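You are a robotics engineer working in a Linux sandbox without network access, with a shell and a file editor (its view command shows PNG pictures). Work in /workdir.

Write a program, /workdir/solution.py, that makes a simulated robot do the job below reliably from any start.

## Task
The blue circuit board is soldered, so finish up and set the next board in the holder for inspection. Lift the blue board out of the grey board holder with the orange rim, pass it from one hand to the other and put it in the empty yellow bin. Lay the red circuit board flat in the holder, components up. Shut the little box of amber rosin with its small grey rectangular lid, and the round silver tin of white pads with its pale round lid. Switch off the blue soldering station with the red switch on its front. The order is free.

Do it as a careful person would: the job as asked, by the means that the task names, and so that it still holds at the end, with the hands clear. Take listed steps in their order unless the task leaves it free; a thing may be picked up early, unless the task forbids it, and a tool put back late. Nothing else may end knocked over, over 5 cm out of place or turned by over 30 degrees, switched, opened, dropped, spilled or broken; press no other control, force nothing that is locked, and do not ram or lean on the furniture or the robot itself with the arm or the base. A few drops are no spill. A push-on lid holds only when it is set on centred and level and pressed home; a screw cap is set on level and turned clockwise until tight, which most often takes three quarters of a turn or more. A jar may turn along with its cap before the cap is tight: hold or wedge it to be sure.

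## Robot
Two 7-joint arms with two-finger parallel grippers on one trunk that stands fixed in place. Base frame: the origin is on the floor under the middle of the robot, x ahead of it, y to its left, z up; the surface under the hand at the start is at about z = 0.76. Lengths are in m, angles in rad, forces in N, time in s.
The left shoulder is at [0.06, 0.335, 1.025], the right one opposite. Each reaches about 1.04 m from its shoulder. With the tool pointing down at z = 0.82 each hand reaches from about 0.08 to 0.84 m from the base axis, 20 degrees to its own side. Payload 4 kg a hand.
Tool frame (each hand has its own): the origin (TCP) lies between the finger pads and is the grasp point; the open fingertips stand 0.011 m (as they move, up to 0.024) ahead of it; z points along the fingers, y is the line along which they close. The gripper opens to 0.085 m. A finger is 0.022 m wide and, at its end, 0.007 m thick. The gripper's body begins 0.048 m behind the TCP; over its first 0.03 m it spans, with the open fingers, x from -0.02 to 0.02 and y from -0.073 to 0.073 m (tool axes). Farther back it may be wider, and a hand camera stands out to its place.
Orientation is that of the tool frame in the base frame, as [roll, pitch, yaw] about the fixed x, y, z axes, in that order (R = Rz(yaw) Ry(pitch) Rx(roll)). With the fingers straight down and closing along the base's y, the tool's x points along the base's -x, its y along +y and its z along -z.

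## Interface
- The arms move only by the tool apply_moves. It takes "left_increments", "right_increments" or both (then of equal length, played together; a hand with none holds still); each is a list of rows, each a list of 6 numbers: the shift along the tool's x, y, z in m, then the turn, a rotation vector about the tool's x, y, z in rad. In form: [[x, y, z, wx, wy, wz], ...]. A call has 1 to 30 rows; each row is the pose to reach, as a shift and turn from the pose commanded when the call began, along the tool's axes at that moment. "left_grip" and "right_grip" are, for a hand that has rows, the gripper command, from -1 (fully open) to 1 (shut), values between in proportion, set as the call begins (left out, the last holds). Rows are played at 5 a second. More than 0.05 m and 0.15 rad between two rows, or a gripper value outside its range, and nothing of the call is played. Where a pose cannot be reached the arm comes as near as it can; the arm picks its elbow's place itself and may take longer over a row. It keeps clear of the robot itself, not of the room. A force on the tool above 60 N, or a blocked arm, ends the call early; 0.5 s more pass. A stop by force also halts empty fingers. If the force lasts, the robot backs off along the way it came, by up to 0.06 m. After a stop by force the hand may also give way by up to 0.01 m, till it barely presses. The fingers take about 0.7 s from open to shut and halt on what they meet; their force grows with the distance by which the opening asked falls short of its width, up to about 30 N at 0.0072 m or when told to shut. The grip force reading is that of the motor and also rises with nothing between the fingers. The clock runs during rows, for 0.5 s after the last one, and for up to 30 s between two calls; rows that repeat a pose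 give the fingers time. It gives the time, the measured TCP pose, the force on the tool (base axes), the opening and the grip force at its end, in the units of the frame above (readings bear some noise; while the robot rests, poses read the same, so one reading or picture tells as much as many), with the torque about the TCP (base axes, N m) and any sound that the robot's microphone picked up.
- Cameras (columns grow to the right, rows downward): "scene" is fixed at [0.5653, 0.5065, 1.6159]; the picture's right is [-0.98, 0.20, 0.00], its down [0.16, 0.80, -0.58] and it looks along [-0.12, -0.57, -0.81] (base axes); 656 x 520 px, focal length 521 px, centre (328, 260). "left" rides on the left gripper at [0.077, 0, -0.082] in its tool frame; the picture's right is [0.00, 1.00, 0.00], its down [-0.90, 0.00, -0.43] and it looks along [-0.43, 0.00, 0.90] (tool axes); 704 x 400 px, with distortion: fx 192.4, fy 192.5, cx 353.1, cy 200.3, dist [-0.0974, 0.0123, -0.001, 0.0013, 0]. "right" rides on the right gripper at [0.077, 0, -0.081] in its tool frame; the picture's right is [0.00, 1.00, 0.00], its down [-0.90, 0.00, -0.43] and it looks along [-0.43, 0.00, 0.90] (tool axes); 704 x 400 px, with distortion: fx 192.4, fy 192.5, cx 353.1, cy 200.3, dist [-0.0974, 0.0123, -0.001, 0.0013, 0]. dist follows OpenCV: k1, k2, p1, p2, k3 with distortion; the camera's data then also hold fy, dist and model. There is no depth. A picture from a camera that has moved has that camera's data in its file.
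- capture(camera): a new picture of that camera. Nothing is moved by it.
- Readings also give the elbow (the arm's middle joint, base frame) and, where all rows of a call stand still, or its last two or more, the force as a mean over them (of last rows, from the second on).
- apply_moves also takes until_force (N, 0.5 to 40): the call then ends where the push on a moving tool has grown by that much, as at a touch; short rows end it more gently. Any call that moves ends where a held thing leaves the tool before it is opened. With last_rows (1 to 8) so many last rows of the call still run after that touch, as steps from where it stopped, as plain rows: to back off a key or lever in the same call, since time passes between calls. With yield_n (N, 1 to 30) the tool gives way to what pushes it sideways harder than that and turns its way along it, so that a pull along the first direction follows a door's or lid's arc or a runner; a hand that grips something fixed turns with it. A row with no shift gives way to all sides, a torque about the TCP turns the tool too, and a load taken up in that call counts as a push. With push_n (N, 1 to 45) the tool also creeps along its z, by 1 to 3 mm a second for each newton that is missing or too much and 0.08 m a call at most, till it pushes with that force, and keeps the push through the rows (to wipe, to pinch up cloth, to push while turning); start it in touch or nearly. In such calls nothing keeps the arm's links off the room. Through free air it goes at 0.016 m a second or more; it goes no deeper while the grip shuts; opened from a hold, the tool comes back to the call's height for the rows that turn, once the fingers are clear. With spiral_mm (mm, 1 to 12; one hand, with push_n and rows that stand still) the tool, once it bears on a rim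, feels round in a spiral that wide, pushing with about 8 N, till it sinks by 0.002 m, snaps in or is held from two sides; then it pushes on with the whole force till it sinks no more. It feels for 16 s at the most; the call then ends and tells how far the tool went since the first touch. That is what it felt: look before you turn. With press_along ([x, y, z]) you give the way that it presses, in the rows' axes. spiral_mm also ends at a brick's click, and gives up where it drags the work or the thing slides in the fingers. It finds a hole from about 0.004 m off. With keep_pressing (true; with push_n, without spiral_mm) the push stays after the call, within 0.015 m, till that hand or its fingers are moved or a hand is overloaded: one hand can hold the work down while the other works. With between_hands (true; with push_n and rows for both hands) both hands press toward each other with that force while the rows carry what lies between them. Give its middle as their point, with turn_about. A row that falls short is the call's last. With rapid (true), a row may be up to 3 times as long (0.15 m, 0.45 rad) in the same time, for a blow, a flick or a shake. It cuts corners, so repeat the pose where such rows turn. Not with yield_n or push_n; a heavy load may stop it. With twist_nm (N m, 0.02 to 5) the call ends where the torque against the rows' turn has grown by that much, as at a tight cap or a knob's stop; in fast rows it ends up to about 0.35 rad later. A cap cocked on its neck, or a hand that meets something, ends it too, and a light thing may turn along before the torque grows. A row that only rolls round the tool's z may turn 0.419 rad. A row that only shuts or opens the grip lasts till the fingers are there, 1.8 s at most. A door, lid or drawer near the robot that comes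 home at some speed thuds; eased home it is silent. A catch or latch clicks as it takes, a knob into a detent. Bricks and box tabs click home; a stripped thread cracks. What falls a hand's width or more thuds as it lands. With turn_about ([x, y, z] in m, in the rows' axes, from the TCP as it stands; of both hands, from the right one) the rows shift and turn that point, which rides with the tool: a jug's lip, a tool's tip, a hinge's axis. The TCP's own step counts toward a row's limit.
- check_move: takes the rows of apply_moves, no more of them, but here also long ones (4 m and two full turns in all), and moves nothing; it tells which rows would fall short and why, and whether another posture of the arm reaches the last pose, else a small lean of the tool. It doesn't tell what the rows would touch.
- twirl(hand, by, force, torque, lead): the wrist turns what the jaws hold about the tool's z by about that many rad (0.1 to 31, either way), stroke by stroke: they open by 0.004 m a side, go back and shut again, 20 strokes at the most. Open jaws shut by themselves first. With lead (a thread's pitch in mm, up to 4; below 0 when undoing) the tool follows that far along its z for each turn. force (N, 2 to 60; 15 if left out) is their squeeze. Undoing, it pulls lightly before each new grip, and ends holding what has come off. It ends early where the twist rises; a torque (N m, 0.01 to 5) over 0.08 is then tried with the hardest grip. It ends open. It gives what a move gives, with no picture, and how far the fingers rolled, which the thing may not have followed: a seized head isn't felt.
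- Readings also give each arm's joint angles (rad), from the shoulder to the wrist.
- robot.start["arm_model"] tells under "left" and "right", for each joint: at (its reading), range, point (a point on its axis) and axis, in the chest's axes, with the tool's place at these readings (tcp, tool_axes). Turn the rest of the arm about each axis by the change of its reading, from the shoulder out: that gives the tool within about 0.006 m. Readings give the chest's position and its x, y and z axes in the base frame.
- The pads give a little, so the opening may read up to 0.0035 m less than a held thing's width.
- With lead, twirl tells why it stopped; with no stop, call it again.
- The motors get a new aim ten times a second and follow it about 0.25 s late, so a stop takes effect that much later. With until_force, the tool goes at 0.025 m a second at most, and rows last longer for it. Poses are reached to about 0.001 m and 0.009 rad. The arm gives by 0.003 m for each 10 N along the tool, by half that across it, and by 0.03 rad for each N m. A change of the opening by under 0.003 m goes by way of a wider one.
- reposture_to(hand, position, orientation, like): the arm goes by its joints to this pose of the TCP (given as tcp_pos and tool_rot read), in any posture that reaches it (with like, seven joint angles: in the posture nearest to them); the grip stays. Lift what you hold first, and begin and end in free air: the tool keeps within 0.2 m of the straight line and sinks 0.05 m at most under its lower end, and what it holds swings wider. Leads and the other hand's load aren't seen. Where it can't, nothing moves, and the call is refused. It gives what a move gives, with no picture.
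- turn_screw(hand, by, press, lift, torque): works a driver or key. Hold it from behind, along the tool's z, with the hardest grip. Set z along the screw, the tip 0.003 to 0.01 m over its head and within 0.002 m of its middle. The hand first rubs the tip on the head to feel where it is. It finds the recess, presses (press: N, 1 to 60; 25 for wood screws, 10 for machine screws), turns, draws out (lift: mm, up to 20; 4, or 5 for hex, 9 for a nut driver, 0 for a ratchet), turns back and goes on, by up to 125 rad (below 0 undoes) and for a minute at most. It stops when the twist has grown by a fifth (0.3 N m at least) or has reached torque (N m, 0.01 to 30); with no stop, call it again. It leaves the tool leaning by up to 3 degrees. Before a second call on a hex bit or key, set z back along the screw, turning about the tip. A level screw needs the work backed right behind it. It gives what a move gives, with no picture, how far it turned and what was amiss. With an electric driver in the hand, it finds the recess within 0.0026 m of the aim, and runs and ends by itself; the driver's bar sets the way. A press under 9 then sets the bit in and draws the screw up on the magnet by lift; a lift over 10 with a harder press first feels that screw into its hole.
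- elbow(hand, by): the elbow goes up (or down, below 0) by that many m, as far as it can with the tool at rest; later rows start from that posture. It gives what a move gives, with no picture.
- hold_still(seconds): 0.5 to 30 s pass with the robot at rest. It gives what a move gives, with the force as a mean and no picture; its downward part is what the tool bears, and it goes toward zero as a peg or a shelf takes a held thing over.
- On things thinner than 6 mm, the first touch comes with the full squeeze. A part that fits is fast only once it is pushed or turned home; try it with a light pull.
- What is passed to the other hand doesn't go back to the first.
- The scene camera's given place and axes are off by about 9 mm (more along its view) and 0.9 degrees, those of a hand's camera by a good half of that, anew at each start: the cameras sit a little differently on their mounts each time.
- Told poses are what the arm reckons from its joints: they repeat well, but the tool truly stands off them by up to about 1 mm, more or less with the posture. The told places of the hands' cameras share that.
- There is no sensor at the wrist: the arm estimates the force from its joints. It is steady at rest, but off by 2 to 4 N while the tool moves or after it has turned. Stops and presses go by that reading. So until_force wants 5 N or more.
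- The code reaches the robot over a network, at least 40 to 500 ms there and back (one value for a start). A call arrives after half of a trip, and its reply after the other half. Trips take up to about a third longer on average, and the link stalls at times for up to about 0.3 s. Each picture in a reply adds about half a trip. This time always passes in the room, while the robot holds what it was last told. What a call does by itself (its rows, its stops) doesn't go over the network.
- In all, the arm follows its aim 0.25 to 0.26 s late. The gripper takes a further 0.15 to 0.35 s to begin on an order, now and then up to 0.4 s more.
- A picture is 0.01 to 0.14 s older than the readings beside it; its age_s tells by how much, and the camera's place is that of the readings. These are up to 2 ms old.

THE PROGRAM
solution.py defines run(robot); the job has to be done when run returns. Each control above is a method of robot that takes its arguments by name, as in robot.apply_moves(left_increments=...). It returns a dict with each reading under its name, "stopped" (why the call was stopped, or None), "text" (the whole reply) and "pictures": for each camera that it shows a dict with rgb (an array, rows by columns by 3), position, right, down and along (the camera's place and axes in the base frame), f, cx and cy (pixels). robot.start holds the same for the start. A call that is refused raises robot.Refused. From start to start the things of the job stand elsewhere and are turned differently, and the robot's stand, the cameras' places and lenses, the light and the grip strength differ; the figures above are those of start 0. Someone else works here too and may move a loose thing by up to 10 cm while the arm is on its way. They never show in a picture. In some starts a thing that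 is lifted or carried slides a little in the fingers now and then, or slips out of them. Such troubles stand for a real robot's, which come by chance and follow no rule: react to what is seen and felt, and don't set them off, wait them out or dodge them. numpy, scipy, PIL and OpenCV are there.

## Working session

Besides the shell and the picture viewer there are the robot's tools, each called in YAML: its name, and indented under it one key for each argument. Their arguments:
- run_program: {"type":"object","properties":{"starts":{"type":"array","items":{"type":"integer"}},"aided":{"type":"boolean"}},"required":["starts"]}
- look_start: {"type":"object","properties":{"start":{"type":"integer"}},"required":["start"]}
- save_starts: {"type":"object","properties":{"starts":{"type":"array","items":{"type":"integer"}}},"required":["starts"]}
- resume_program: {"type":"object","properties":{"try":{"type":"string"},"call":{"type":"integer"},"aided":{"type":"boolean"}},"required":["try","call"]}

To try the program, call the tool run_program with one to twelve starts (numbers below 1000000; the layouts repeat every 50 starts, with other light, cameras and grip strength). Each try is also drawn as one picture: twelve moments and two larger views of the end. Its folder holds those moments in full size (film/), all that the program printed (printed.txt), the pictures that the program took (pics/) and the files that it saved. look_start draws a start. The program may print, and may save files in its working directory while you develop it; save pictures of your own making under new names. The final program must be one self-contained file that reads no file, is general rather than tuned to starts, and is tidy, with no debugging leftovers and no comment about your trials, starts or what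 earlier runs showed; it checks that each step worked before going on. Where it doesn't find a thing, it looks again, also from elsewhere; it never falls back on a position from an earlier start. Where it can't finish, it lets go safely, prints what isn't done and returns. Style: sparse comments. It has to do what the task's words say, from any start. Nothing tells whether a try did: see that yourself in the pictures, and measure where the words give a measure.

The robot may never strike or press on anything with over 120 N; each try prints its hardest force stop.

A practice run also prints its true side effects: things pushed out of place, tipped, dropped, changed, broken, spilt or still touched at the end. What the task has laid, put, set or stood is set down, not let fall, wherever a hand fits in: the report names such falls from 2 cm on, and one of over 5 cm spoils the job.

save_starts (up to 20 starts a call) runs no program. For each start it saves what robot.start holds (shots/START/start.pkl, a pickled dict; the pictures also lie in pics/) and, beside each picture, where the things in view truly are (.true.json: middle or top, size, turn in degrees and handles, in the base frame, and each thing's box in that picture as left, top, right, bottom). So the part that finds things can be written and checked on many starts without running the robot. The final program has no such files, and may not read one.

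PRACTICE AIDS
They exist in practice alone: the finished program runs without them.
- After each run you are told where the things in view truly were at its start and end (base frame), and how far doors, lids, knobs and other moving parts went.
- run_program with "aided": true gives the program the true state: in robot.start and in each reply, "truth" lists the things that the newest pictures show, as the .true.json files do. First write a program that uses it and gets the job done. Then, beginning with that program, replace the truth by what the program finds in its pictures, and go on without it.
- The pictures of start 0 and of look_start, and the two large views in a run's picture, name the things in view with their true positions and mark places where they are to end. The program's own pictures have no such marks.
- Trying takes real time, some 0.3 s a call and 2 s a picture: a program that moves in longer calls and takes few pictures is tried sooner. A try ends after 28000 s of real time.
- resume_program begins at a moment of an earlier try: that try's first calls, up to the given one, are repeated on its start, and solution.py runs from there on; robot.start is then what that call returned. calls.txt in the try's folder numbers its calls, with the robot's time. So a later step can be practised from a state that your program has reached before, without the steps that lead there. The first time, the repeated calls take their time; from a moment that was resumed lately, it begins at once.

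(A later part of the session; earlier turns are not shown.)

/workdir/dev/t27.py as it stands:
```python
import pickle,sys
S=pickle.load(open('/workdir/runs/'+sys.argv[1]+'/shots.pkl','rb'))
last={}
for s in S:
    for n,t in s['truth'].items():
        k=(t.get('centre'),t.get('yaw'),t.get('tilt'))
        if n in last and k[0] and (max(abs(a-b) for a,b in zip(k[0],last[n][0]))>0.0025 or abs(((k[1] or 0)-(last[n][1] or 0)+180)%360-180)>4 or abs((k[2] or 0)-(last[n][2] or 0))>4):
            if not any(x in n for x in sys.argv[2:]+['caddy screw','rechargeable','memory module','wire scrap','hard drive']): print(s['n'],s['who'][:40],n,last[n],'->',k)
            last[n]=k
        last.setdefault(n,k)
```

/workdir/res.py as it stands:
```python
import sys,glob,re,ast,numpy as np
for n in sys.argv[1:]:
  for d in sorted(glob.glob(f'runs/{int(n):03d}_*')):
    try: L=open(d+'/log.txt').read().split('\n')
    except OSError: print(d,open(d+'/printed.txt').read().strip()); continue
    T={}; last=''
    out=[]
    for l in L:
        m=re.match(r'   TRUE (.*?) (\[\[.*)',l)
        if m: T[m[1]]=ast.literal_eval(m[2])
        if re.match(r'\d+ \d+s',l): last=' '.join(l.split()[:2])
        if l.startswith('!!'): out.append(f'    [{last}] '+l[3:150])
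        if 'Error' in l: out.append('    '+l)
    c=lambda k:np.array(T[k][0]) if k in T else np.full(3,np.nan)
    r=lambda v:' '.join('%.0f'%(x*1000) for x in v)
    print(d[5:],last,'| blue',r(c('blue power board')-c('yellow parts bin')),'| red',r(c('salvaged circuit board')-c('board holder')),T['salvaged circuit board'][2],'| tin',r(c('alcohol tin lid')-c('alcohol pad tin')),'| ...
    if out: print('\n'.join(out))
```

run_program:
  starts: [55,80,138,109,121,112,167,124,126,131]
  aided: true

```text
start 55: the program ran to its end; ended at 1039 s after 495 calls; force stops 0; side effects: none; picture: runs/036_start55/film.png
truly, at the start (base frame, m): blue power board middle [0.63, 0.12, 0.779], turned -90.0 degrees; yellow parts bin middle [0.37, 0.344, 0.79], turned 12.0 degrees; salvaged circuit board middle [0.487, 0.023, 0.765], turned 166.0 degrees; board holder bed top [0.63, 0.12, 0.774], turned -90.0 degrees; rosin box middle [0.922, -0.188, 0.766], turned -145.0 degrees; alcohol pad tin middle [0.477, 0.15, 0.771], turned 56.0 degrees; battery lock slider middle [0.359, -0.181, 0.791], slid to 0.0 (shut 0.0, open 0.003); laptop fan wheel middle [0.399, -0.204, 0.785], turned to 0.0 degrees (shut 0.0, open 360.0); drive caddy middle [0.517, -0.244, 0.785], turned -96.0 degrees; card reader middle [0.576, -0.14, 0.764], turned 77.0 degrees; dust brush middle [0.574, 0.059, 0.765], turned 90.0 degrees; memory module middle [0.404, -0.341, 0.786], turned -96.0 degrees; memory module middle [0.394, -0.34, 0.782], turned -96.0 degrees; alcohol tin lid middle [0.37, 0.12, 0.761], turned -90.0 degrees; rosin box lid middle [0.64, -0.23, 0.762], turned -90.0 degrees; laptop lid middle [0.434, -0.334, 0.764], turned to -0.0 degrees (shut 0.0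, open 130.0)
truly, at the end (base frame, m): blue power board middle [0.386, 0.316, 0.769], turned 120.0 degrees; yellow parts bin middle [0.37, 0.344, 0.79], turned 12.0 degrees; salvaged circuit board middle [0.63, 0.12, 0.779], turned -90.0 degrees; board holder bed top [0.63, 0.12, 0.774], turned -90.0 degrees; rosin box middle [0.747, -0.204, 0.766], turned -180.0 degrees; alcohol pad tin middle [0.478, 0.15, 0.771], turned 56.0 degrees; soldering station switch middle [0.793, 0.134, 0.801], turned to -12.0 degrees (shut -12.0, open 12.0); memory module middle [0.404, -0.341, 0.786], turned -96.0 degrees; memory module middle [0.394, -0.34, 0.782], turned -96.0 degrees; laptop middle [0.433, -0.334, 0.78], turned -96.0 degrees; solder reel middle [0.5, 0.514, 0.793], turned -90.0 degrees; pad enter key middle [0.382, 0.6, 0.777], slid to -0.0 (shut 0.0, open 0.003); pad plus key middle [0.42, 0.6, 0.778], slid to -0.0 (shut 0.0, open 0.003); laptop lid middle [0.434, -0.334, 0.764], turned to -0.0 degrees (shut 0.0, open 130.0); pad minus key middle [0.449, 0.6, 0.778], slid to -0.0 (shut 0.0, open 0.003); pad zero key middle [0.372, 0.648, 0.776], slid to -0.0 (shut 0.0, open 0.003)
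truly, parts that move: battery lock slider slides from 0 (shut) to 3 (open) mm: 0 at the start, 0 to 0 on the way, 0 at the end; laptop fan wheel turns from 0 (shut) to 360 (open) degrees: 0 at the start, 0 to 0 on the way, 0 at the end; laptop lid turns from 0 (shut) to 130 (open) degrees: -0 at the start, -0 to -0 on the way, -0 at the end; mouse main button slides from 0 (shut) to 1 (open) mm: -0 at the start, -0 to -0 on the way, -0 at the end; mouse menu button slides from 0 (shut) to 1 (open) mm: -0 at the start, -0 to -0 on the way, -0 at the end; pad enter key slides from 0 (shut) to 3 (open) mm: -0 at the start, -0 to -0 on the way, -0 at the end; pad plus key slides from 0 (shut) to 3 (open) mm: -0 at the start, -0 to -0 on the way, -0 at the end; pad minus key slides from 0 (shut) to 3 (open) mm: -0 at the start, -0 to -0 on the way, -0 at the end

start 80: the program ran to its end; ended at 1105 s after 626 calls; force stops 0; side effects: screw carton was pushed out of place; picture: runs/036_start80/film.png
truly, at the start (base frame, m): blue power board middle [0.63, 0.12, 0.779], turned -90.0 degrees; yellow parts bin middle [0.441, 0.295, 0.79], turned -12.0 degrees; salvaged circuit board middle [0.483, -0.038, 0.765], turned 6.0 degrees; board holder bed top [0.63, 0.12, 0.774], turned -90.0 degrees; rosin box middle [0.95, -0.241, 0.766], turned 59.0 degrees; alcohol pad tin middle [0.345, 0.003, 0.771], turned -158.0 degrees; soldering station switch middle [0.793, 0.134, 0.803], turned to 12.0 degrees (shut -12.0, open 12.0); battery lock slider middle [0.359, -0.181, 0.791], slid to 0.0 (shut 0.0, open 0.003); laptop fan wheel middle [0.399, -0.204, 0.785], turned to 0.0 degrees (shut 0.0, open 360.0); drive caddy middle [0.516, -0.244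, 0.785], turned -96.0 degrees; card reader middle [0.576, -0.14, 0.764], turned 77.0 degrees; memory module middle [0.404, -0.341, 0.786], turned -96.0 degrees; memory module middle [0.394, -0.34, 0.782], turned -96.0 degrees; laptop lid middle [0.434, -0.334, 0.764], turned to -0.0 degrees (shut 0.0, open 130.0); laptop middle [0.433, -0.334, 0.78], turned -96.0 degrees; rechargeable cell middle [0.628, 0.331, 0.767], turned -113.0 degrees
truly, at the end (base frame, m): blue power board middle [0.429, 0.305, 0.769], turned 45.0 degrees; yellow parts bin middle [0.442, 0.319, 0.79], turned -10.0 degrees; salvaged circuit board middle [0.63, 0.119, 0.779], turned 90.0 degrees; board holder bed top [0.63, 0.12, 0.774], turned -90.0 degrees; rosin box middle [0.751, -0.206, 0.766], turned -1.0 degrees; alcohol pad tin middle [0.344, 0.003, 0.771], turned -158.0 degrees; soldering station switch middle [0.793, 0.134, 0.801], turned to -12.0 degrees (shut -12.0, open 12.0); memory module middle [0.404, -0.341, 0.786], turned -96.0 degrees; memory module middle [0.394, -0.34, 0.782], turned -96.0 degrees; laptop middle [0.433, -0.334, 0.78], turned -96.0 degrees; solder reel middle [0.5, 0.513, 0.793], turned -90.0 degrees; pad enter key middle [0.382, 0.6, 0.777], slid to -0.0 (shut 0.0, open 0.003); pad plus key middle [0.42, 0.6, 0.778], slid to -0.0 (shut 0.0, open 0.003); laptop lid middle [0.434, -0.334, 0.764], turned to -0.0 degrees (shut 0.0, open 130.0); pad zero key middle [0.373, 0.648, 0.776], slid to -0.0 (shut 0.0, open 0.003); mouse main button middle [0.592, -0.449, 0.779], slid to -0.0 (shut 0.0, open 0.001)
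truly, parts that move: soldering station switch turns from -12 (shut) to 12 (open) degrees: 12 at the start, -12 to 12 on the way, -12 at the end; battery lock slider slides from 0 (shut) to 3 (open) mm: 0 at the start, 0 to 0 on the way, 0 at the end; laptop fan wheel turns from 0 (shut) to 360 (open) degrees: 0 at the start, 0 to 0 on the way, 0 at the end; laptop lid turns from 0 (shut) to 130 (open) degrees: -0 at the start, -0 to -0 on the way, -0 at the end; mouse main button slides from 0 (shut) to 1 (open) mm: -0 at the start, -0 to -0 on the way, -0 at the end; mouse menu button slides from 0 (shut) to 1 (open) mm: -0 at the start, -0 to -0 on the way, -0 at the end; pad enter key slides from 0 (shut) to 3 (open) mm: -0 at the start, -0 to -0 on the way, -0 at the end; pad plus key slides from 0 (shut) to 3 (open) mm: -0 at the start, -0 to -0 on the way, -0 at the end

start 138: the program ran to its end; ended at 963 s after 491 calls; force stops 0; side effects: none; picture: runs/036_start138/film.png
truly, at the start (base frame, m): blue power board middle [0.58, 0.17, 0.779], turned -90.0 degrees; yellow parts bin middle [0.334, 0.377, 0.79], turned -42.0 degrees; salvaged circuit board middle [0.334, 0.092, 0.765], turned -178.0 degrees; board holder bed top [0.58, 0.17, 0.774], turned -90.0 degrees; rosin box middle [0.873, -0.096, 0.766], turned -77.0 degrees; alcohol pad tin middle [0.457, 0.114, 0.771], turned -56.0 degrees; soldering station switch middle [0.743, 0.184, 0.803], turned to 12.0 degrees (shut -12.0, open 12.0); drive caddy middle [0.466, -0.194, 0.785], turned -96.0 degrees; card reader middle [0.526, -0.09, 0.764], turned 77.0 degrees; laptop fan wheel middle [0.349, -0.154, 0.785], turned to 0.0 degrees (shut 0.0, open 360.0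); battery lock slider middle [0.309, -0.131, 0.791], slid to 0.0 (shut 0.0, open 0.003); alcohol tin lid middle [0.32, 0.17, 0.761], turned -90.0 degrees; rosin box lid middle [0.59, -0.18, 0.762], turned -90.0 degrees; dust brush middle [0.524, 0.108, 0.765], turned 90.0 degrees; memory module middle [0.354, -0.291, 0.786], turned -96.0 degrees; board holder middle [0.58, 0.17, 0.77], turned -90.0 degrees
truly, at the end (base frame, m): blue power board middle [0.336, 0.375, 0.769], turned -41.0 degrees; yellow parts bin middle [0.334, 0.377, 0.79], turned -42.0 degrees; salvaged circuit board middle [0.58, 0.17, 0.779], turned -90.0 degrees; board holder bed top [0.58, 0.17, 0.774], turned -90.0 degrees; rosin box middle [0.698, -0.162, 0.766], turned 0.0 degrees; alcohol pad tin middle [0.458, 0.115, 0.771], turned -56.0 degrees; soldering station switch middle [0.743, 0.184, 0.801], turned to -12.0 degrees (shut -12.0, open 12.0); solder reel middle [0.45, 0.563, 0.793], turned -90.0 degrees; laptop middle [0.383, -0.284, 0.78], turned -96.0 degrees; memory module middle [0.354, -0.291, 0.786], turned -96.0 degrees; memory module middle [0.344, -0.29, 0.782], turned -96.0 degrees; mouse main button middle [0.542, -0.399, 0.779], slid to -0.0 (shut 0.0, open 0.001); computer mouse middle [0.549, -0.428, 0.774], turned -102.0 degrees; mouse wheel middle [0.554, -0.403, 0.776], turned to 0.0 degrees (shut 0.0, open 360.0); laptop lid middle [0.384, -0.284, 0.764], turned to -0.0 degrees (shut 0.0, open 130.0); blue memory bundle middle [0.556, -0.539, 0.785], turned -114.0 degrees
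truly, parts that move: soldering station switch turns from -12 (shut) to 12 (open) degrees: 12 at the start, -12 to 12 on the way, -12 at the end; laptop fan wheel turns from 0 (shut) to 360 (open) degrees: 0 at the start, 0 to 0 on the way, 0 at the end; battery lock slider slides from 0 (shut) to 3 (open) mm: 0 at the start, 0 to 0 on the way, 0 at the end; laptop lid turns from 0 (shut) to 130 (open) degrees: -0 at the start, -0 to -0 on the way, -0 at the end; mouse main button slides from 0 (shut) to 1 (open) mm: -0 at the start, -0 to -0 on the way, -0 at the end; mouse menu button slides from 0 (shut) to 1 (open) mm: -0 at the start, -0 to -0 on the way, -0 at the end; pad plus key slides from 0 (shut) to 3 (open) mm: -0 at the start, -0 to -0 on the way, -0 at the end; pad minus key slides from 0 (shut) to 3 (open) mm: -0 at the start, -0 to -0 on the way, -0 at the end

start 109: the program ran to its end; ended at 1236 s after 612 calls; force stops 0; side effects: none; picture: runs/036_start109/film.png
truly, at the start (base frame, m): blue power board middle [0.53, 0.12, 0.779], turned -90.0 degrees; yellow parts bin middle [0.34, 0.255, 0.79], turned 98.0 degrees; salvaged circuit board middle [0.392, 0.002, 0.765], turned -30.0 degrees; board holder bed top [0.53, 0.12, 0.774], turned -90.0 degrees; rosin box middle [0.847, -0.298, 0.766], turned -97.0 degrees; alcohol pad tin middle [0.385, 0.093, 0.771], turned -75.0 degrees; soldering station switch middle [0.693, 0.134, 0.803], turned to 12.0 degrees (shut -12.0, open 12.0); soldering iron middle [0.656, 0.29, 0.803], turned -90.0 degrees; rechargeable cell middle [0.528, 0.331, 0.767], turned -113.0 degrees; iron cord middle [0.57, 0.245, 0.771]; drive caddy middle [0.417, -0.244, 0.785], turned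 -96.0 degrees; rechargeable cell middle [0.516, 0.364, 0.767], turned -82.0 degrees; ashtray collar middle [0.67, -0.311, 0.847], turned -102.0 degrees; rosin box lid middle [0.54, -0.23, 0.762], turned -90.0 degrees; card reader middle [0.476, -0.14, 0.764], turned 77.0 degrees; monitor panel middle [0.746, -0.343, 0.95], turned to -0.0 degrees (shut 0.0, open 15.0)
truly, at the end (base frame, m): blue power board middle [0.339, 0.258, 0.769], turned 99.0 degrees; yellow parts bin middle [0.34, 0.255, 0.79], turned 98.0 degrees; salvaged circuit board middle [0.53, 0.12, 0.779], turned -90.0 degrees; board holder bed top [0.53, 0.12, 0.774], turned -90.0 degrees; rosin box middle [0.664, -0.207, 0.766], turned 1.0 degrees; alcohol pad tin middle [0.385, 0.093, 0.771], turned -75.0 degrees; soldering station switch middle [0.693, 0.134, 0.801], turned to -12.0 degrees (shut -12.0, open 12.0); solder reel middle [0.4, 0.514, 0.793], turned -90.0 degrees; laptop middle [0.333, -0.334, 0.78], turned -96.0 degrees; mouse main button middle [0.492, -0.449, 0.779], slid to -0.0 (shut 0.0, open 0.001); memory module middle [0.304, -0.341, 0.786], turned -96.0 degrees; memory module middle [0.294, -0.34, 0.782], turned -96.0 degrees; computer mouse middle [0.499, -0.478, 0.774], turned -102.0 degrees; mouse menu button middle [0.517, -0.454, 0.779], slid to -0.0 (shut 0.0, open 0.001); laptop lid middle [0.334, -0.334, 0.764], turned to -0.0 degrees (shut 0.0, open 130.0); blue memory bundle middle [0.506, -0.588, 0.785], turned -114.0 degrees
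truly, parts that move: soldering station switch turns from -12 (shut) to 12 (open) degrees: 12 at the start, -12 to 12 on the way, -12 at the end; monitor panel turns from 0 (shut) to 15 (open) degrees: -0 at the start, -0 to -0 on the way, -0 at the end; mouse main button slides from 0 (shut) to 1 (open) mm: -0 at the start, -0 to -0 on the way, -0 at the end; laptop lid turns from 0 (shut) to 130 (open) degrees: -0 at the start, -0 to -0 on the way, -0 at the end; mouse wheel turns from 0 (shut) to 360 (open) degrees: 0 at the start, 0 to 0 on the way, 0 at the end; mouse menu button slides from 0 (shut) to 1 (open) mm: -0 at the start, -0 to -0 on the way, -0 at the end; pad minus key slides from 0 (shut) to 3 (open) mm: -0 at the start, -0 to -0 on the way, -0 at the end; pad plus key slides from 0 (shut) to 3 (open) mm: -0 at the start, -0 to -0 on the way, -0 at the end

start 121: the program ran to its end; ended at 1245 s after 658 calls; force stops 0; side effects: screwdriver was pushed out of place; picture: runs/036_start121/film.png
truly, at the start (base frame, m): blue power board middle [0.53, 0.12, 0.779], turned -90.0 degrees; yellow parts bin middle [0.279, 0.343, 0.79], turned 59.0 degrees; salvaged circuit board middle [0.399, -0.013, 0.765], turned 70.0 degrees; board holder bed top [0.53, 0.12, 0.774], turned -90.0 degrees; rosin box middle [0.84, -0.307, 0.766], turned -26.0 degrees; alcohol pad tin middle [0.265, -0.023, 0.771], turned 54.0 degrees; soldering station switch middle [0.693, 0.134, 0.803], turned to 12.0 degrees (shut -12.0, open 12.0); soldering iron middle [0.656, 0.29, 0.803], turned -90.0 degrees; iron cord middle [0.57, 0.245, 0.771]; rechargeable cell middle [0.528, 0.331, 0.767], turned -113.0 degrees; board holder middle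 [0.53, 0.12, 0.77], turned -90.0 degrees; rechargeable cell middle [0.516, 0.364, 0.767], turned -82.0 degrees; paste spreader middle [0.61, 0.18, 0.764], turned -82.0 degrees; drive caddy middle [0.416, -0.244, 0.785], turned -96.0 degrees; iron heat dial middle [0.683, 0.174, 0.8], turned to -120.0 degrees (shut -120.0, open 120.0); card reader middle [0.476, -0.14, 0.764], turned 77.0 degrees
truly, at the end (base frame, m): blue power board middle [0.28, 0.345, 0.769], turned 60.0 degrees; yellow parts bin middle [0.279, 0.343, 0.79], turned 59.0 degrees; salvaged circuit board middle [0.53, 0.12, 0.779], turned 90.0 degrees; board holder bed top [0.53, 0.12, 0.774], turned -90.0 degrees; rosin box middle [0.641, -0.216, 0.766], turned -1.0 degrees; alcohol pad tin middle [0.265, -0.023, 0.771], turned 54.0 degrees; soldering station switch middle [0.693, 0.134, 0.801], turned to -12.0 degrees (shut -12.0, open 12.0); solder reel middle [0.4, 0.513, 0.793], turned -90.0 degrees; laptop middle [0.333, -0.334, 0.78], turned -96.0 degrees; mouse main button middle [0.492, -0.449, 0.779], slid to -0.0 (shut 0.0, open 0.001); memory module middle [0.304, -0.341, 0.786], turned -96.0 degrees; pad minus key middle [0.349, 0.6, 0.778], slid to -0.0 (shut 0.0, open 0.003); memory module middle [0.294, -0.34, 0.782], turned -96.0 degrees; computer mouse middle [0.499, -0.478, 0.774], turned -102.0 degrees; mouse menu button middle [0.517, -0.454, 0.779], slid to -0.0 (shut 0.0, open 0.001); pad plus key middle [0.32, 0.6, 0.778], slid to -0.0 (shut 0.0, open 0.003)
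truly, parts that move: soldering station switch turns from -12 (shut) to 12 (open) degrees: 12 at the start, -12 to 12 on the way, -12 at the end; iron heat dial turns from -120 (shut) to 120 (open) degrees: -120 at the start, -120 to -120 on the way, -120 at the end; laptop fan wheel turns from 0 (shut) to 360 (open) degrees: 0 at the start, 0 to 0 on the way, 0 at the end; laptop lid turns from 0 (shut) to 130 (open) degrees: -0 at the start, -0 to -0 on the way, -0 at the end; mouse main button slides from 0 (shut) to 1 (open) mm: -0 at the start, -0 to -0 on the way, -0 at the end; mouse menu button slides from 0 (shut) to 1 (open) mm: -0 at the start, -0 to -0 on the way, -0 at the end; pad minus key slides from 0 (shut) to 3 (open) mm: -0 at the start, -0 to -0 on the way, -0 at the end; pad plus key slides from 0 (shut) to 3 (open) mm: -0 at the start, -0 to -0 on the way, -0 at the end

start 112: the program ran to its end; ended at 905 s after 468 calls; force stops 0; side effects: none; picture: runs/036_start112/film.png
truly, at the start (base frame, m): blue power board middle [0.53, 0.12, 0.779], turned -90.0 degrees; yellow parts bin middle [0.271, 0.319, 0.79], turned -29.0 degrees; salvaged circuit board middle [0.388, -0.047, 0.765], turned 127.0 degrees; board holder bed top [0.53, 0.12, 0.774], turned -90.0 degrees; rosin box middle [0.814, -0.181, 0.766], turned 102.0 degrees; alcohol pad tin middle [0.265, 0.041, 0.771], turned 48.0 degrees; soldering station switch middle [0.693, 0.134, 0.803], turned to 12.0 degrees (shut -12.0, open 12.0); rechargeable cell middle [0.528, 0.331, 0.767], turned -113.0 degrees; soldering iron middle [0.656, 0.29, 0.803], turned -90.0 degrees; rechargeable cell middle [0.516, 0.364, 0.767], turned -82.0 degrees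; iron cord middle [0.57, 0.245, 0.771]; card reader middle [0.476, -0.14, 0.764], turned 77.0 degrees; drive caddy middle [0.416, -0.244, 0.785], turned -96.0 degrees; hard drive middle [0.518, 0.446, 0.764], turned -11.0 degrees; brass wool middle [0.64, 0.363, 0.779], slid to -0.0 (shut 0.0, open 0.011); laptop fan wheel middle [0.299, -0.204, 0.785], turned to 0.0 degrees (shut 0.0, open 360.0)
truly, at the end (base frame, m): blue power board middle [0.273, 0.317, 0.769], turned -29.0 degrees; yellow parts bin middle [0.271, 0.319, 0.79], turned -29.0 degrees; salvaged circuit board middle [0.53, 0.119, 0.779], turned 90.0 degrees; board holder bed top [0.53, 0.12, 0.774], turned -90.0 degrees; rosin box middle [0.651, -0.212, 0.766], turned 177.0 degrees; alcohol pad tin middle [0.265, 0.041, 0.771], turned 48.0 degrees; soldering station switch middle [0.693, 0.134, 0.801], turned to -12.0 degrees (shut -12.0, open 12.0); solder reel middle [0.4, 0.513, 0.793], turned -90.0 degrees; laptop middle [0.333, -0.334, 0.78], turned -96.0 degrees; mouse main button middle [0.492, -0.449, 0.779], slid to -0.0 (shut 0.0, open 0.001); memory module middle [0.304, -0.341, 0.786], turned -96.0 degrees; memory module middle [0.294, -0.34, 0.782], turned -96.0 degrees; computer mouse middle [0.499, -0.478, 0.774], turned -102.0 degrees; mouse menu button middle [0.517, -0.454, 0.779], slid to -0.0 (shut 0.0, open 0.001); pad plus key middle [0.32, 0.6, 0.778], slid to -0.0 (shut 0.0, open 0.003); laptop lid middle [0.334, -0.334, 0.764], turned to -0.0 degrees (shut 0.0, open 130.0)
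truly, parts that move: soldering station switch turns from -12 (shut) to 12 (open) degrees: 12 at the start, -12 to 12 on the way, -12 at the end; brass wool slides from 0 (shut) to 11 (open) mm: -0 at the start, -0 to -0 on the way, -0 at the end; laptop fan wheel turns from 0 (shut) to 360 (open) degrees: 0 at the start, 0 to 0 on the way, 0 at the end; battery lock slider slides from 0 (shut) to 3 (open) mm: 0 at the start, 0 to 0 on the way, 0 at the end; laptop lid turns from 0 (shut) to 130 (open) degrees: -0 at the start, -0 to -0 on the way, -0 at the end; mouse main button slides from 0 (shut) to 1 (open) mm: -0 at the start, -0 to -0 on the way, -0 at the end; mouse menu button slides from 0 (shut) to 1 (open) mm: -0 at the start, -0 to -0 on the way, -0 at the end; pad minus key slides from 0 (shut) to 3 (open) mm: -0 at the start, -0 to -0 on the way, -0 at the end

start 167: the program ran to its end; ended at 709 s after 371 calls; force stops 0; side effects: none; picture: runs/036_start167/film.png
truly, at the start (base frame, m): blue power board middle [0.58, 0.12, 0.779], turned -90.0 degrees; yellow parts bin middle [0.375, 0.352, 0.79], turned 31.0 degrees; salvaged circuit board middle [0.308, 0.002, 0.765], turned -39.0 degrees; board holder bed top [0.58, 0.12, 0.774], turned -90.0 degrees; rosin box middle [0.805, -0.155, 0.766], turned -99.0 degrees; alcohol pad tin middle [0.419, 0.068, 0.771], turned 113.0 degrees; soldering station switch middle [0.743, 0.134, 0.803], turned to 12.0 degrees (shut -12.0, open 12.0); drive caddy middle [0.466, -0.244, 0.785], turned -96.0 degrees; laptop fan wheel middle [0.349, -0.204, 0.785], turned to 0.0 degrees (shut 0.0, open 360.0); battery lock slider middle [0.309, -0.181, 0.791], slid to 0.0 (shut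 0.0, open 0.003); card reader middle [0.526, -0.14, 0.764], turned 77.0 degrees; rechargeable cell middle [0.566, 0.364, 0.767], turned -82.0 degrees; rechargeable cell middle [0.578, 0.331, 0.767], turned -113.0 degrees; solder reel middle [0.45, 0.513, 0.793], turned -90.0 degrees; soldering iron middle [0.706, 0.29, 0.803], turned -90.0 degrees; hard drive middle [0.568, 0.446, 0.764], turned -11.0 degrees
truly, at the end (base frame, m): blue power board middle [0.377, 0.354, 0.769], turned 33.0 degrees; yellow parts bin middle [0.375, 0.352, 0.79], turned 31.0 degrees; salvaged circuit board middle [0.58, 0.122, 0.779], turned 90.0 degrees; board holder bed top [0.58, 0.12, 0.774], turned -90.0 degrees; rosin box middle [0.703, -0.207, 0.766], turned -90.0 degrees; alcohol pad tin middle [0.42, 0.068, 0.771], turned 113.0 degrees; soldering station switch middle [0.743, 0.134, 0.801], turned to -12.0 degrees (shut -12.0, open 12.0); solder reel middle [0.45, 0.513, 0.793], turned -90.0 degrees; memory module middle [0.354, -0.341, 0.786], turned -96.0 degrees; laptop middle [0.383, -0.334, 0.78], turned -96.0 degrees; memory module middle [0.344, -0.34, 0.782], turned -96.0 degrees; laptop lid middle [0.384, -0.334, 0.764], turned to -0.0 degrees (shut 0.0, open 130.0); mouse main button middle [0.542, -0.449, 0.779], slid to -0.0 (shut 0.0, open 0.001); computer mouse middle [0.549, -0.478, 0.774], turned -102.0 degrees; mouse menu button middle [0.567, -0.454, 0.779], slid to -0.0 (shut 0.0, open 0.001); drive caddy middle [0.466, -0.244, 0.785], turned -96.0 degrees
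truly, parts that move: soldering station switch turns from -12 (shut) to 12 (open) degrees: 12 at the start, -12 to 12 on the way, -12 at the end; laptop fan wheel turns from 0 (shut) to 360 (open) degrees: 0 at the start, 0 to 0 on the way, 0 at the end; battery lock slider slides from 0 (shut) to 3 (open) mm: 0 at the start, 0 to 0 on the way, 0 at the end; laptop lid turns from 0 (shut) to 130 (open) degrees: -0 at the start, -0 to -0 on the way, -0 at the end; mouse main button slides from 0 (shut) to 1 (open) mm: -0 at the start, -0 to -0 on the way, -0 at the end; mouse menu button slides from 0 (shut) to 1 (open) mm: -0 at the start, -0 to -0 on the way, -0 at the end; pad plus key slides from 0 (shut) to 3 (open) mm: -0 at the start, -0 to -0 on the way, -0 at the end; pad minus key slides from 0 (shut) to 3 (open) mm: -0 at the start, -0 to -0 on the way, -0 at the end

start 124: the program ran to its end; ended at 733 s after 381 calls; force stops 0; side effects: none; picture: runs/036_start124/film.png
truly, at the start (base frame, m): blue power board middle [0.53, 0.12, 0.779], turned -90.0 degrees; yellow parts bin middle [0.327, 0.328, 0.79], turned -57.0 degrees; salvaged circuit board middle [0.412, 0.011, 0.765], turned 175.0 degrees; board holder bed top [0.53, 0.12, 0.774], turned -90.0 degrees; rosin box middle [0.767, -0.121, 0.766], turned -165.0 degrees; alcohol pad tin middle [0.401, 0.14, 0.771], turned 57.0 degrees; soldering station switch middle [0.693, 0.134, 0.803], turned to 12.0 degrees (shut -12.0, open 12.0); card reader middle [0.476, -0.14, 0.764], turned 77.0 degrees; drive caddy middle [0.416, -0.244, 0.785], turned -96.0 degrees; rechargeable cell middle [0.528, 0.331, 0.767], turned -113.0 degrees; laptop fan wheel middle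 [0.299, -0.204, 0.785], turned to 0.0 degrees (shut 0.0, open 360.0); iron cord middle [0.57, 0.245, 0.771]; rechargeable cell middle [0.516, 0.364, 0.767], turned -82.0 degrees; battery lock slider middle [0.259, -0.181, 0.791], slid to 0.0 (shut 0.0, open 0.003); board holder middle [0.53, 0.12, 0.77], turned -90.0 degrees; alcohol tin lid middle [0.27, 0.12, 0.761], turned -90.0 degrees
truly, at the end (base frame, m): blue power board middle [0.33, 0.327, 0.769], turned -56.0 degrees; yellow parts bin middle [0.327, 0.328, 0.79], turned -57.0 degrees; salvaged circuit board middle [0.53, 0.119, 0.779], turned 90.0 degrees; board holder bed top [0.53, 0.12, 0.774], turned -90.0 degrees; rosin box middle [0.663, -0.211, 0.766], turned -180.0 degrees; alcohol pad tin middle [0.401, 0.141, 0.771], turned 57.0 degrees; soldering station switch middle [0.693, 0.134, 0.801], turned to -12.0 degrees (shut -12.0, open 12.0); laptop middle [0.333, -0.334, 0.78], turned -96.0 degrees; mouse main button middle [0.492, -0.449, 0.779], slid to -0.0 (shut 0.0, open 0.001); memory module middle [0.304, -0.341, 0.786], turned -96.0 degrees; memory module middle [0.294, -0.34, 0.782], turned -96.0 degrees; computer mouse middle [0.499, -0.478, 0.774], turned -102.0 degrees; mouse menu button middle [0.517, -0.454, 0.779], slid to -0.0 (shut 0.0, open 0.001); laptop lid middle [0.334, -0.334, 0.764], turned to -0.0 degrees (shut 0.0, open 130.0); blue memory bundle middle [0.506, -0.589, 0.785], turned -114.0 degrees; hard drive middle [0.518, 0.446, 0.764], turned -11.0 degrees
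truly, parts that move: soldering station switch turns from -12 (shut) to 12 (open) degrees: 12 at the start, -12 to 12 on the way, -12 at the end; laptop fan wheel turns from 0 (shut) to 360 (open) degrees: 0 at the start, 0 to 0 on the way, 0 at the end; battery lock slider slides from 0 (shut) to 3 (open) mm: 0 at the start, 0 to 0 on the way, 0 at the end; laptop lid turns from 0 (shut) to 130 (open) degrees: -0 at the start, -0 to -0 on the way, -0 at the end; mouse main button slides from 0 (shut) to 1 (open) mm: -0 at the start, -0 to -0 on the way, -0 at the end; mouse menu button slides from 0 (shut) to 1 (open) mm: -0 at the start, -0 to -0 on the way, -0 at the end; pad minus key slides from 0 (shut) to 3 (open) mm: -0 at the start, -0 to -0 on the way, -0 at the end; pad plus key slides from 0 (shut) to 3 (open) mm: -0 at the start, -0 to -0 on the way, -0 at the end

start 126: the program ran to its end; ended at 603 s after 374 calls; force stops 0; side effects: none; picture: runs/036_start126/film.png
truly, at the start (base frame, m): blue power board middle [0.58, 0.07, 0.779], turned -90.0 degrees; yellow parts bin middle [0.434, 0.314, 0.79], turned -179.0 degrees; salvaged circuit board middle [0.452, -0.096, 0.765], turned -22.0 degrees; board holder bed top [0.58, 0.07, 0.774], turned -90.0 degrees; rosin box middle [0.814, -0.239, 0.766], turned -34.0 degrees; alcohol pad tin middle [0.303, -0.037, 0.771], turned -107.0 degrees; soldering station switch middle [0.743, 0.084, 0.803], turned to 12.0 degrees (shut -12.0, open 12.0); laptop fan wheel middle [0.349, -0.254, 0.785], turned to 0.0 degrees (shut 0.0, open 360.0); battery lock slider middle [0.309, -0.231, 0.791], slid to 0.0 (shut 0.0, open 0.003); drive caddy middle [0.466, -0.294, 0.785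], turned -96.0 degrees; card reader middle [0.526, -0.19, 0.764], turned 77.0 degrees; alcohol tin lid middle [0.32, 0.07, 0.761], turned -90.0 degrees; dust brush middle [0.524, 0.008, 0.765], turned 90.0 degrees; board holder middle [0.58, 0.07, 0.77], turned -90.0 degrees; rosin box lid middle [0.59, -0.28, 0.762], turned -90.0 degrees; iron cord middle [0.62, 0.195, 0.771]
truly, at the end (base frame, m): blue power board middle [0.434, 0.317, 0.769], turned 91.0 degrees; yellow parts bin middle [0.434, 0.314, 0.79], turned -179.0 degrees; salvaged circuit board middle [0.58, 0.072, 0.779], turned 90.0 degrees; board holder bed top [0.58, 0.07, 0.774], turned -90.0 degrees; rosin box middle [0.715, -0.254, 0.766], turned 1.0 degrees; alcohol pad tin middle [0.303, -0.037, 0.771], turned -107.0 degrees; soldering station switch middle [0.743, 0.084, 0.801], turned to -12.0 degrees (shut -12.0, open 12.0); memory module middle [0.354, -0.391, 0.786], turned -96.0 degrees; laptop middle [0.383, -0.384, 0.78], turned -96.0 degrees; memory module middle [0.344, -0.39, 0.782], turned -96.0 degrees; solder reel middle [0.45, 0.463, 0.793], turned -90.0 degrees; laptop lid middle [0.384, -0.384, 0.764], turned to -0.0 degrees (shut 0.0, open 130.0); drive caddy middle [0.466, -0.294, 0.785], turned -96.0 degrees; mouse main button middle [0.542, -0.499, 0.779], slid to -0.0 (shut 0.0, open 0.001); laptop fan wheel middle [0.349, -0.254, 0.785], turned to 0.0 degrees (shut 0.0, open 360.0); mouse menu button middle [0.567, -0.504, 0.779], slid to -0.0 (shut 0.0, open 0.001)
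truly, parts that move: soldering station switch turns from -12 (shut) to 12 (open) degrees: 12 at the start, -12 to 12 on the way, -12 at the end; laptop fan wheel turns from 0 (shut) to 360 (open) degrees: 0 at the start, 0 to 0 on the way, 0 at the end; battery lock slider slides from 0 (shut) to 3 (open) mm: 0 at the start, 0 to 0 on the way, 0 at the end; laptop lid turns from 0 (shut) to 130 (open) degrees: -0 at the start, -0 to -0 on the way, -0 at the end; mouse main button slides from 0 (shut) to 1 (open) mm: -0 at the start, -0 to -0 on the way, -0 at the end; mouse menu button slides from 0 (shut) to 1 (open) mm: -0 at the start, -0 to -0 on the way, -0 at the end; pad plus key slides from 0 (shut) to 3 (open) mm: -0 at the start, -0 to -0 on the way, -0 at the end; pad minus key slides from 0 (shut) to 3 (open) mm: -0 at the start, -0 to -0 on the way, -0 at the end

start 131: the program ran to its end; ended at 578 s after 354 calls; force stops 0; side effects: none; picture: runs/036_start131/film.png
truly, at the start (base frame, m): blue power board middle [0.58, 0.07, 0.779], turned -90.0 degrees; yellow parts bin middle [0.347, 0.196, 0.79], turned 90.0 degrees; salvaged circuit board middle [0.324, -0.042, 0.765], turned 176.0 degrees; board holder bed top [0.58, 0.07, 0.774], turned -90.0 degrees; rosin box middle [0.777, -0.205, 0.766], turned 55.0 degrees; alcohol pad tin middle [0.454, 0.064, 0.771], turned 114.0 degrees; soldering station switch middle [0.743, 0.084, 0.803], turned to 12.0 degrees (shut -12.0, open 12.0); drive caddy middle [0.466, -0.294, 0.785], turned -96.0 degrees; card reader middle [0.526, -0.19, 0.764], turned 77.0 degrees; laptop fan wheel middle [0.349, -0.254, 0.785], turned to 0.0 degrees (shut 0.0, open 360.0);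 rosin box lid middle [0.59, -0.28, 0.762], turned -90.0 degrees; battery lock slider middle [0.309, -0.231, 0.791], slid to 0.0 (shut 0.0, open 0.003); ashtray collar middle [0.72, -0.361, 0.847], turned -102.0 degrees; memory module middle [0.354, -0.391, 0.786], turned -96.0 degrees; laptop middle [0.383, -0.384, 0.78], turned -96.0 degrees; laptop lid middle [0.384, -0.384, 0.764], turned to -0.0 degrees (shut 0.0, open 130.0)
truly, at the end (base frame, m): blue power board middle [0.347, 0.198, 0.769], turned 91.0 degrees; yellow parts bin middle [0.347, 0.196, 0.79], turned 90.0 degrees; salvaged circuit board middle [0.58, 0.073, 0.779], turned -90.0 degrees; board holder bed top [0.58, 0.07, 0.774], turned -90.0 degrees; rosin box middle [0.709, -0.257, 0.766], turned 90.0 degrees; alcohol pad tin middle [0.454, 0.063, 0.771], turned 114.0 degrees; soldering station switch middle [0.743, 0.084, 0.801], turned to -12.0 degrees (shut -12.0, open 12.0); memory module middle [0.354, -0.391, 0.786], turned -96.0 degrees; laptop middle [0.383, -0.384, 0.78], turned -96.0 degrees; memory module middle [0.344, -0.39, 0.782], turned -96.0 degrees; solder reel middle [0.45, 0.463, 0.793], turned -90.0 degrees; laptop lid middle [0.384, -0.384, 0.764], turned to -0.0 degrees (shut 0.0, open 130.0); drive caddy middle [0.466, -0.294, 0.785], turned -96.0 degrees; mouse main button middle [0.542, -0.499, 0.779], slid to -0.0 (shut 0.0, open 0.001); laptop fan wheel middle [0.349, -0.254, 0.785], turned to 0.0 degrees (shut 0.0, open 360.0); mouse menu button middle [0.567, -0.504, 0.779], slid to -0.0 (shut 0.0, open 0.001)
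truly, parts that move: soldering station switch turns from -12 (shut) to 12 (open) degrees: 12 at the start, -12 to 12 on the way, -12 at the end; laptop fan wheel turns from 0 (shut) to 360 (open) degrees: 0 at the start, 0 to 0 on the way, 0 at the end; battery lock slider slides from 0 (shut) to 3 (open) mm: 0 at the start, 0 to 0 on the way, 0 at the end; laptop lid turns from 0 (shut) to 130 (open) degrees: -0 at the start, -0 to -0 on the way, -0 at the end; mouse main button slides from 0 (shut) to 1 (open) mm: -0 at the start, -0 to -0 on the way, -0 at the end; mouse menu button slides from 0 (shut) to 1 (open) mm: -0 at the start, -0 to -0 on the way, -0 at the end; pad plus key slides from 0 (shut) to 3 (open) mm: -0 at the start, -0 to -0 on the way, -0 at the end; pad minus key slides from 0 (shut) to 3 (open) mm: -0 at the start, -0 to -0 on the way, -0 at the end
```

```bash
cd /workdir; python3 res.py 36 | uniq -f2 | cut -c1-150; for s in 80 121; do echo == $s; python3 dev/t27.py 036_start$s board lid | cut -c1-165; done; for s in 55 138 109 112 167 124 126 131; do echo == $s; python3 dev/t27.py 036_start$s board lid rosin screwdriver ashtray| cut -c1-165; done
```

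```text
036_start109 612 1236s | blue -1 3 -21 | red 0 0 9 0 | tin 0 0 14 | rosin 0 0 9 | sw -12.0
    [116 232s] shut the tin: the fingers missed the tin lid
    [551 1125s] shut the rosin box: the rosin box is no longer where it was
036_start112 468 905s | blue 2 -2 -21 | red 0 -1 9 0 | tin 0 0 14 | rosin 0 0 9 | sw -12.0
036_start121 658 1245s | blue 1 2 -21 | red 0 0 9 0 | tin 0 0 14 | rosin 0 0 9 | sw -12.0
    [459 863s] shut the rosin box: the right hand did not arrive (stopped in row 7 (right hand): the held thing left the tool; the commanded pose is n
036_start124 381 733s | blue 3 -1 -21 | red 0 -1 9 0 | tin 0 0 14 | rosin 0 0 9 | sw -12.0
    [123 263s] shut the tin: the fingers missed the tin lid
036_start126 374 603s | blue 0 3 -21 | red 0 2 9 0 | tin 0 0 14 | rosin 0 0 9 | sw -12.0
    [119 210s] shut the tin: the right hand was stopped: stopped (right hand): the held thing left the tool; the commanded pose is now the measured on
036_start131 354 578s | blue 0 2 -21 | red 0 3 9 0 | tin 0 0 14 | rosin 0 0 9 | sw -12.0
036_start138 491 962s | blue 2 -2 -21 | red 0 0 9 0 | tin 0 0 14 | rosin 0 0 9 | sw -12.0
    [123 250s] shut the tin: the fingers missed the tin lid
036_start167 371 709s | blue 2 2 -21 | red 0 2 9 0 | tin 0 0 14 | rosin 0 0 9 | sw -12.0
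    [264 503s] lay the red board in the holder: the red board still rests on the rim
036_start55 495 1039s | blue 16 -28 -21 | red 0 0 9 0 | tin 0 0 14 | rosin 0 0 9 | sw -12.0
036_start80 626 1105s | blue -13 -14 -21 | red 0 -1 9 0 | tin 0 0 14 | rosin 0 0 9 | sw -12.0
    [164 274s] put the blue board in the bin: the right hand did not arrive (stopped in row 1 (right hand): the held thing left the tool; the commande
    [173 288s] put the blue board in the bin: the blue board is no longer where it was
    [221 357s] put the blue board in the bin: the yellow bin is no longer where it was
    [528 942s] shut the rosin box: the right hand was stopped: stopped in row 11 (right hand): the held thing left the tool; the commanded pose is now
== 80
222 look<confirm<bin_blue_board yellow parts bin ([0.441, 0.295, 0.79], -12.0, 0) -> ([0.442, 0.319, 0.79], -10.0, 0)
363 look<inspect<locate<move_ashtray<fetch_r ashtray collar ([0.77, -0.311, 0.847], -102.0, 0) -> ([0.772, -0.387, 0.847], -102.0, 0)
363 look<inspect<locate<move_ashtray<fetch_r cup ashtray ([0.77, -0.311, 0.805], -102.0, 0) -> ([0.772, -0.387, 0.805], -102.0, 0)
408 look<look_from<peer<rake<fetch_rosin rosin box ([0.95, -0.241, 0.766], 59.0, 0) -> ([0.951, -0.181, 0.766], 5.0, 0)
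408 look<look_from<peer<rake<fetch_rosin cross screwdriver ([0.733, 0.11, 0.768], 82.0, 0) -> ([0.777, -0.16, 0.79], -5.0, 30)
411 look<look_from<peer<rake<fetch_rosin small screw carton ([0.749, -0.12, 0.768], -98.0, 0) -> ([0.75, -0.117, 0.768], -100.0, 0)
411 look<look_from<peer<rake<fetch_rosin cross screwdriver ([0.777, -0.16, 0.79], -5.0, 30) -> ([0.795, -0.071, 0.79], -5.0, 30)
414 look<look_from<peer<rake<fetch_rosin cross screwdriver ([0.795, -0.071, 0.79], -5.0, 30) -> ([0.961, -0.04, 0.79], -5.0, 30)
417 look<look_from<peer<rake<fetch_rosin cross screwdriver ([0.961, -0.04, 0.79], -5.0, 30) -> ([1.011, -0.044, 0.789], -5.0, 30)
430 look<look_from<peer<rake<fetch_rosin rosin box ([0.951, -0.181, 0.766], 5.0, 0) -> ([0.923, -0.215, 0.766], -37.0, 0)
430 look<look_from<peer<rake<fetch_rosin small screw carton ([0.75, -0.117, 0.768], -100.0, 0) -> ([0.747, -0.121, 0.768], -101.0, 0)
430 look<look_from<peer<rake<fetch_rosin cross screwdriver ([1.011, -0.044, 0.789], -5.0, 30) -> ([0.78, -0.16, 0.791], -5.0, 30)
433 look<look_from<peer<rake<fetch_rosin small screw carton ([0.747, -0.121, 0.768], -101.0, 0) -> ([0.764, -0.071, 0.768], -115.0, 0)
433 look<look_from<peer<rake<fetch_rosin cross screwdriver ([0.78, -0.16, 0.791], -5.0, 30) -> ([0.798, -0.07, 0.792], -5.0, 30)
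436 look<look_from<peer<rake<fetch_rosin cross screwdriver ([0.798, -0.07, 0.792], -5.0, 30) -> ([0.961, -0.04, 0.792], -5.0, 30)
439 look<look_from<peer<rake<fetch_rosin cross screwdriver ([0.961, -0.04, 0.792], -5.0, 30) -> ([1.011, -0.044, 0.79], -5.0, 30)
454 look<look_from<peer<rake<fetch_rosin rosin box ([0.923, -0.215, 0.766], -37.0, 0) -> ([0.908, -0.156, 0.766], 12.0, 0)
454 look<look_from<peer<rake<fetch_rosin cross screwdriver ([1.011, -0.044, 0.79], -5.0, 30) -> ([0.78, -0.159, 0.794], -5.0, 31)
457 look<look_from<peer<rake<fetch_rosin cross screwdriver ([0.78, -0.159, 0.794], -5.0, 31) -> ([0.798, -0.071, 0.795], -5.0, 31)
460 look<look_from<peer<rake<fetch_rosin cross screwdriver ([0.798, -0.071, 0.795], -5.0, 31) -> ([0.961, -0.04, 0.793], -5.0, 31)
463 look<look_from<peer<rake<fetch_rosin cross screwdriver ([0.961, -0.04, 0.793], -5.0, 31) -> ([1.01, -0.045, 0.793], -5.0, 31)
476 look<look_from<peer<rake<fetch_rosin rosin box ([0.908, -0.156, 0.766], 12.0, 0) -> ([0.878, -0.19, 0.766], -35.0, 0)
476 look<look_from<peer<rake<fetch_rosin small screw carton ([0.764, -0.071, 0.768], -115.0, 0) -> ([0.737, -0.057, 0.768], -117.0, 0)
476 look<look_from<peer<rake<fetch_rosin cross screwdriver ([1.01, -0.045, 0.793], -5.0, 31) -> ([0.78, -0.16, 0.793], -5.0, 31)
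480 look<look_from<peer<rake<fetch_rosin cross screwdriver ([0.78, -0.16, 0.793], -5.0, 31) -> ([0.798, -0.071, 0.796], -5.0, 31)
491 look<look_from<peer<rake<fetch_rosin rosin box ([0.878, -0.19, 0.766], -35.0, 0) -> ([0.848, -0.132, 0.766], 4.0, 0)
491 look<look_from<peer<rake<fetch_rosin small screw carton ([0.737, -0.057, 0.768], -117.0, 0) -> ([0.714, -0.057, 0.768], -117.0, 0)
491 look<look_from<peer<rake<fetch_rosin cross screwdriver ([0.798, -0.071, 0.796], -5.0, 31) -> ([0.78, -0.159, 0.795], -5.0, 31)
494 look<look_from<peer<rake<fetch_rosin cross screwdriver ([0.78, -0.159, 0.795], -5.0, 31) -> ([0.799, -0.071, 0.797], -5.0, 31)
517 look<scoop<fetch_rosin<shut_rosin small screw carton ([0.714, -0.057, 0.768], -117.0, 0) -> ([0.716, -0.053, 0.768], -117.0, 0)
517 look<scoop<fetch_rosin<shut_rosin cross screwdriver ([0.799, -0.071, 0.797], -5.0, 31) -> ([0.733, 0.11, 0.768], 86.0, 0)
532 look<look_from<peer<shut_rosin rosin box ([0.848, -0.132, 0.766], 4.0, 0) -> ([0.811, -0.133, 0.766], 4.0, 0)
559 look<inspect<locate<pick<shut rosin box ([0.811, -0.133, 0.766], 4.0, 0) -> ([0.749, -0.206, 0.766], 0.0, 0)
618 look<inspect<locate<move_ashtray<tidy_up ashtray collar ([0.772, -0.387, 0.847], -102.0, 0) -> ([0.77, -0.311, 0.847], -102.0, 0)
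618 look<inspect<locate<move_ashtray<tidy_up cup ashtray ([0.772, -0.387, 0.805], -102.0, 0) -> ([0.77, -0.311, 0.805], -102.0, 0)
== 121
312 look<inspect<locate<move_ashtray<fetch_r ashtray collar ([0.67, -0.311, 0.847], -102.0, 0) -> ([0.673, -0.387, 0.847], -106.0, 0)
312 look<inspect<locate<move_ashtray<fetch_r cup ashtray ([0.67, -0.311, 0.805], -102.0, 0) -> ([0.673, -0.387, 0.805], -106.0, 0)
357 look<look_from<peer<rake<fetch_rosin rosin box ([0.84, -0.307, 0.766], -26.0, 0) -> ([0.855, -0.264, 0.766], -19.0, 0)
357 look<look_from<peer<rake<fetch_rosin cross screwdriver ([0.633, 0.11, 0.768], 82.0, 0) -> ([0.68, -0.159, 0.796], -5.0, 30)
360 look<look_from<peer<rake<fetch_rosin cross screwdriver ([0.68, -0.159, 0.796], -5.0, 30) -> ([0.699, -0.07, 0.796], -5.0, 30)
363 look<look_from<peer<rake<fetch_rosin cross screwdriver ([0.699, -0.07, 0.796], -5.0, 30) -> ([0.862, -0.039, 0.795], -5.0, 30)
366 look<look_from<peer<rake<fetch_rosin cross screwdriver ([0.862, -0.039, 0.795], -5.0, 30) -> ([0.911, -0.043, 0.796], -5.0, 30)
382 look<look_from<peer<rake<fetch_rosin rosin box ([0.855, -0.264, 0.766], -19.0, 0) -> ([0.854, -0.206, 0.766], -2.0, 0)
382 look<look_from<peer<rake<fetch_rosin cross screwdriver ([0.911, -0.043, 0.796], -5.0, 30) -> ([0.682, -0.16, 0.796], -5.0, 30)
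385 look<look_from<peer<rake<fetch_rosin cross screwdriver ([0.682, -0.16, 0.796], -5.0, 30) -> ([0.7, -0.072, 0.796], -5.0, 30)
388 look<look_from<peer<rake<fetch_rosin cross screwdriver ([0.7, -0.072, 0.796], -5.0, 30) -> ([0.863, -0.041, 0.797], -6.0, 30)
391 look<look_from<peer<rake<fetch_rosin cross screwdriver ([0.863, -0.041, 0.797], -6.0, 30) -> ([0.913, -0.046, 0.797], -6.0, 30)
405 look<look_from<peer<rake<fetch_rosin rosin box ([0.854, -0.206, 0.766], -2.0, 0) -> ([0.851, -0.177, 0.766], 6.0, 0)
405 look<look_from<peer<rake<fetch_rosin cross screwdriver ([0.913, -0.046, 0.797], -6.0, 30) -> ([0.681, -0.16, 0.797], -5.0, 30)
408 look<look_from<peer<rake<fetch_rosin cross screwdriver ([0.681, -0.16, 0.797], -5.0, 30) -> ([0.7, -0.071, 0.797], -5.0, 30)
411 look<look_from<peer<rake<fetch_rosin cross screwdriver ([0.7, -0.071, 0.797], -5.0, 30) -> ([0.862, -0.04, 0.795], -5.0, 30)
414 look<look_from<peer<rake<fetch_rosin cross screwdriver ([0.862, -0.04, 0.795], -5.0, 30) -> ([0.912, -0.044, 0.795], -5.0, 30)
427 look<look_from<peer<rake<fetch_rosin rosin box ([0.851, -0.177, 0.766], 6.0, 0) -> ([0.803, -0.214, 0.766], -48.0, 0)
427 look<look_from<peer<rake<fetch_rosin cross screwdriver ([0.912, -0.044, 0.795], -5.0, 30) -> ([0.681, -0.16, 0.795], -5.0, 30)
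430 look<look_from<peer<rake<fetch_rosin cross screwdriver ([0.681, -0.16, 0.795], -5.0, 30) -> ([0.699, -0.072, 0.796], -5.0, 30)
433 look<look_from<peer<rake<fetch_rosin cross screwdriver ([0.699, -0.072, 0.796], -5.0, 30) -> ([0.863, -0.04, 0.796], -5.0, 30)
436 look<look_from<peer<rake<fetch_rosin cross screwdriver ([0.863, -0.04, 0.796], -5.0, 30) -> ([0.912, -0.044, 0.796], -5.0, 30)
450 look<look_from<peer<rake<fetch_rosin rosin box ([0.803, -0.214, 0.766], -48.0, 0) -> ([0.786, -0.147, 0.766], -54.0, 0)
450 look<look_from<peer<rake<fetch_rosin cross screwdriver ([0.912, -0.044, 0.796], -5.0, 30) -> ([0.682, -0.16, 0.796], -5.0, 30)
453 look<look_from<peer<rake<fetch_rosin cross screwdriver ([0.682, -0.16, 0.796], -5.0, 30) -> ([0.699, -0.07, 0.796], -5.0, 30)
463 look<scoop<borrow_driver<return_driver<f cross screwdriver ([0.699, -0.07, 0.796], -5.0, 30) -> ([0.771, -0.106, 0.769], -38.0, 69)
491 look<look_from<peer<shut_rosin cross screwdriver ([0.771, -0.106, 0.769], -38.0, 69) -> ([0.632, 0.118, 0.768], 81.0, 60)
536 look<look_from<peer<rake<fetch_rosin rosin box ([0.786, -0.147, 0.766], -54.0, 0) -> ([0.742, -0.181, 0.766], -53.0, 0)
536 look<look_from<peer<rake<fetch_rosin cross screwdriver ([0.632, 0.118, 0.768], 81.0, 60) -> ([0.668, -0.159, 0.798], -4.0, 89)
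539 look<look_from<peer<rake<fetch_rosin cross screwdriver ([0.668, -0.159, 0.798], -4.0, 89) -> ([0.685, -0.069, 0.798], -4.0, 89)
561 look<scoop<fetch_rosin<shut_rosin cross screwdriver ([0.685, -0.069, 0.798], -4.0, 89) -> ([0.63, 0.119, 0.768], 82.0, 60)
588 look<inspect<locate<pick<shut rosin box ([0.742, -0.181, 0.766], -53.0, 0) -> ([0.638, -0.216, 0.766], -1.0, 0)
620 look<inspect<shut<shut_rosin rosin box ([0.638, -0.216, 0.766], -1.0, 0) -> ([0.641, -0.216, 0.766], -1.0, 0)
650 look<inspect<locate<move_ashtray<tidy_up ashtray collar ([0.673, -0.387, 0.847], -106.0, 0) -> ([0.67, -0.311, 0.847], -106.0, 0)
650 look<inspect<locate<move_ashtray<tidy_up cup ashtray ([0.673, -0.387, 0.805], -106.0, 0) -> ([0.67, -0.311, 0.805], -106.0, 0)
== 55
== 138
== 109
563 look<confirm<shut<shut_rosin monitor panel ([0.746, -0.343, 0.95], None, None) -> ([0.747, -0.34, 0.95], None, None)
563 look<confirm<shut<shut_rosin monitor ([0.719, -0.34, 0.855], -95.0, 0) -> ([0.72, -0.335, 0.855], -98.0, 0)
== 112
== 167
== 124
== 126
== 131
```

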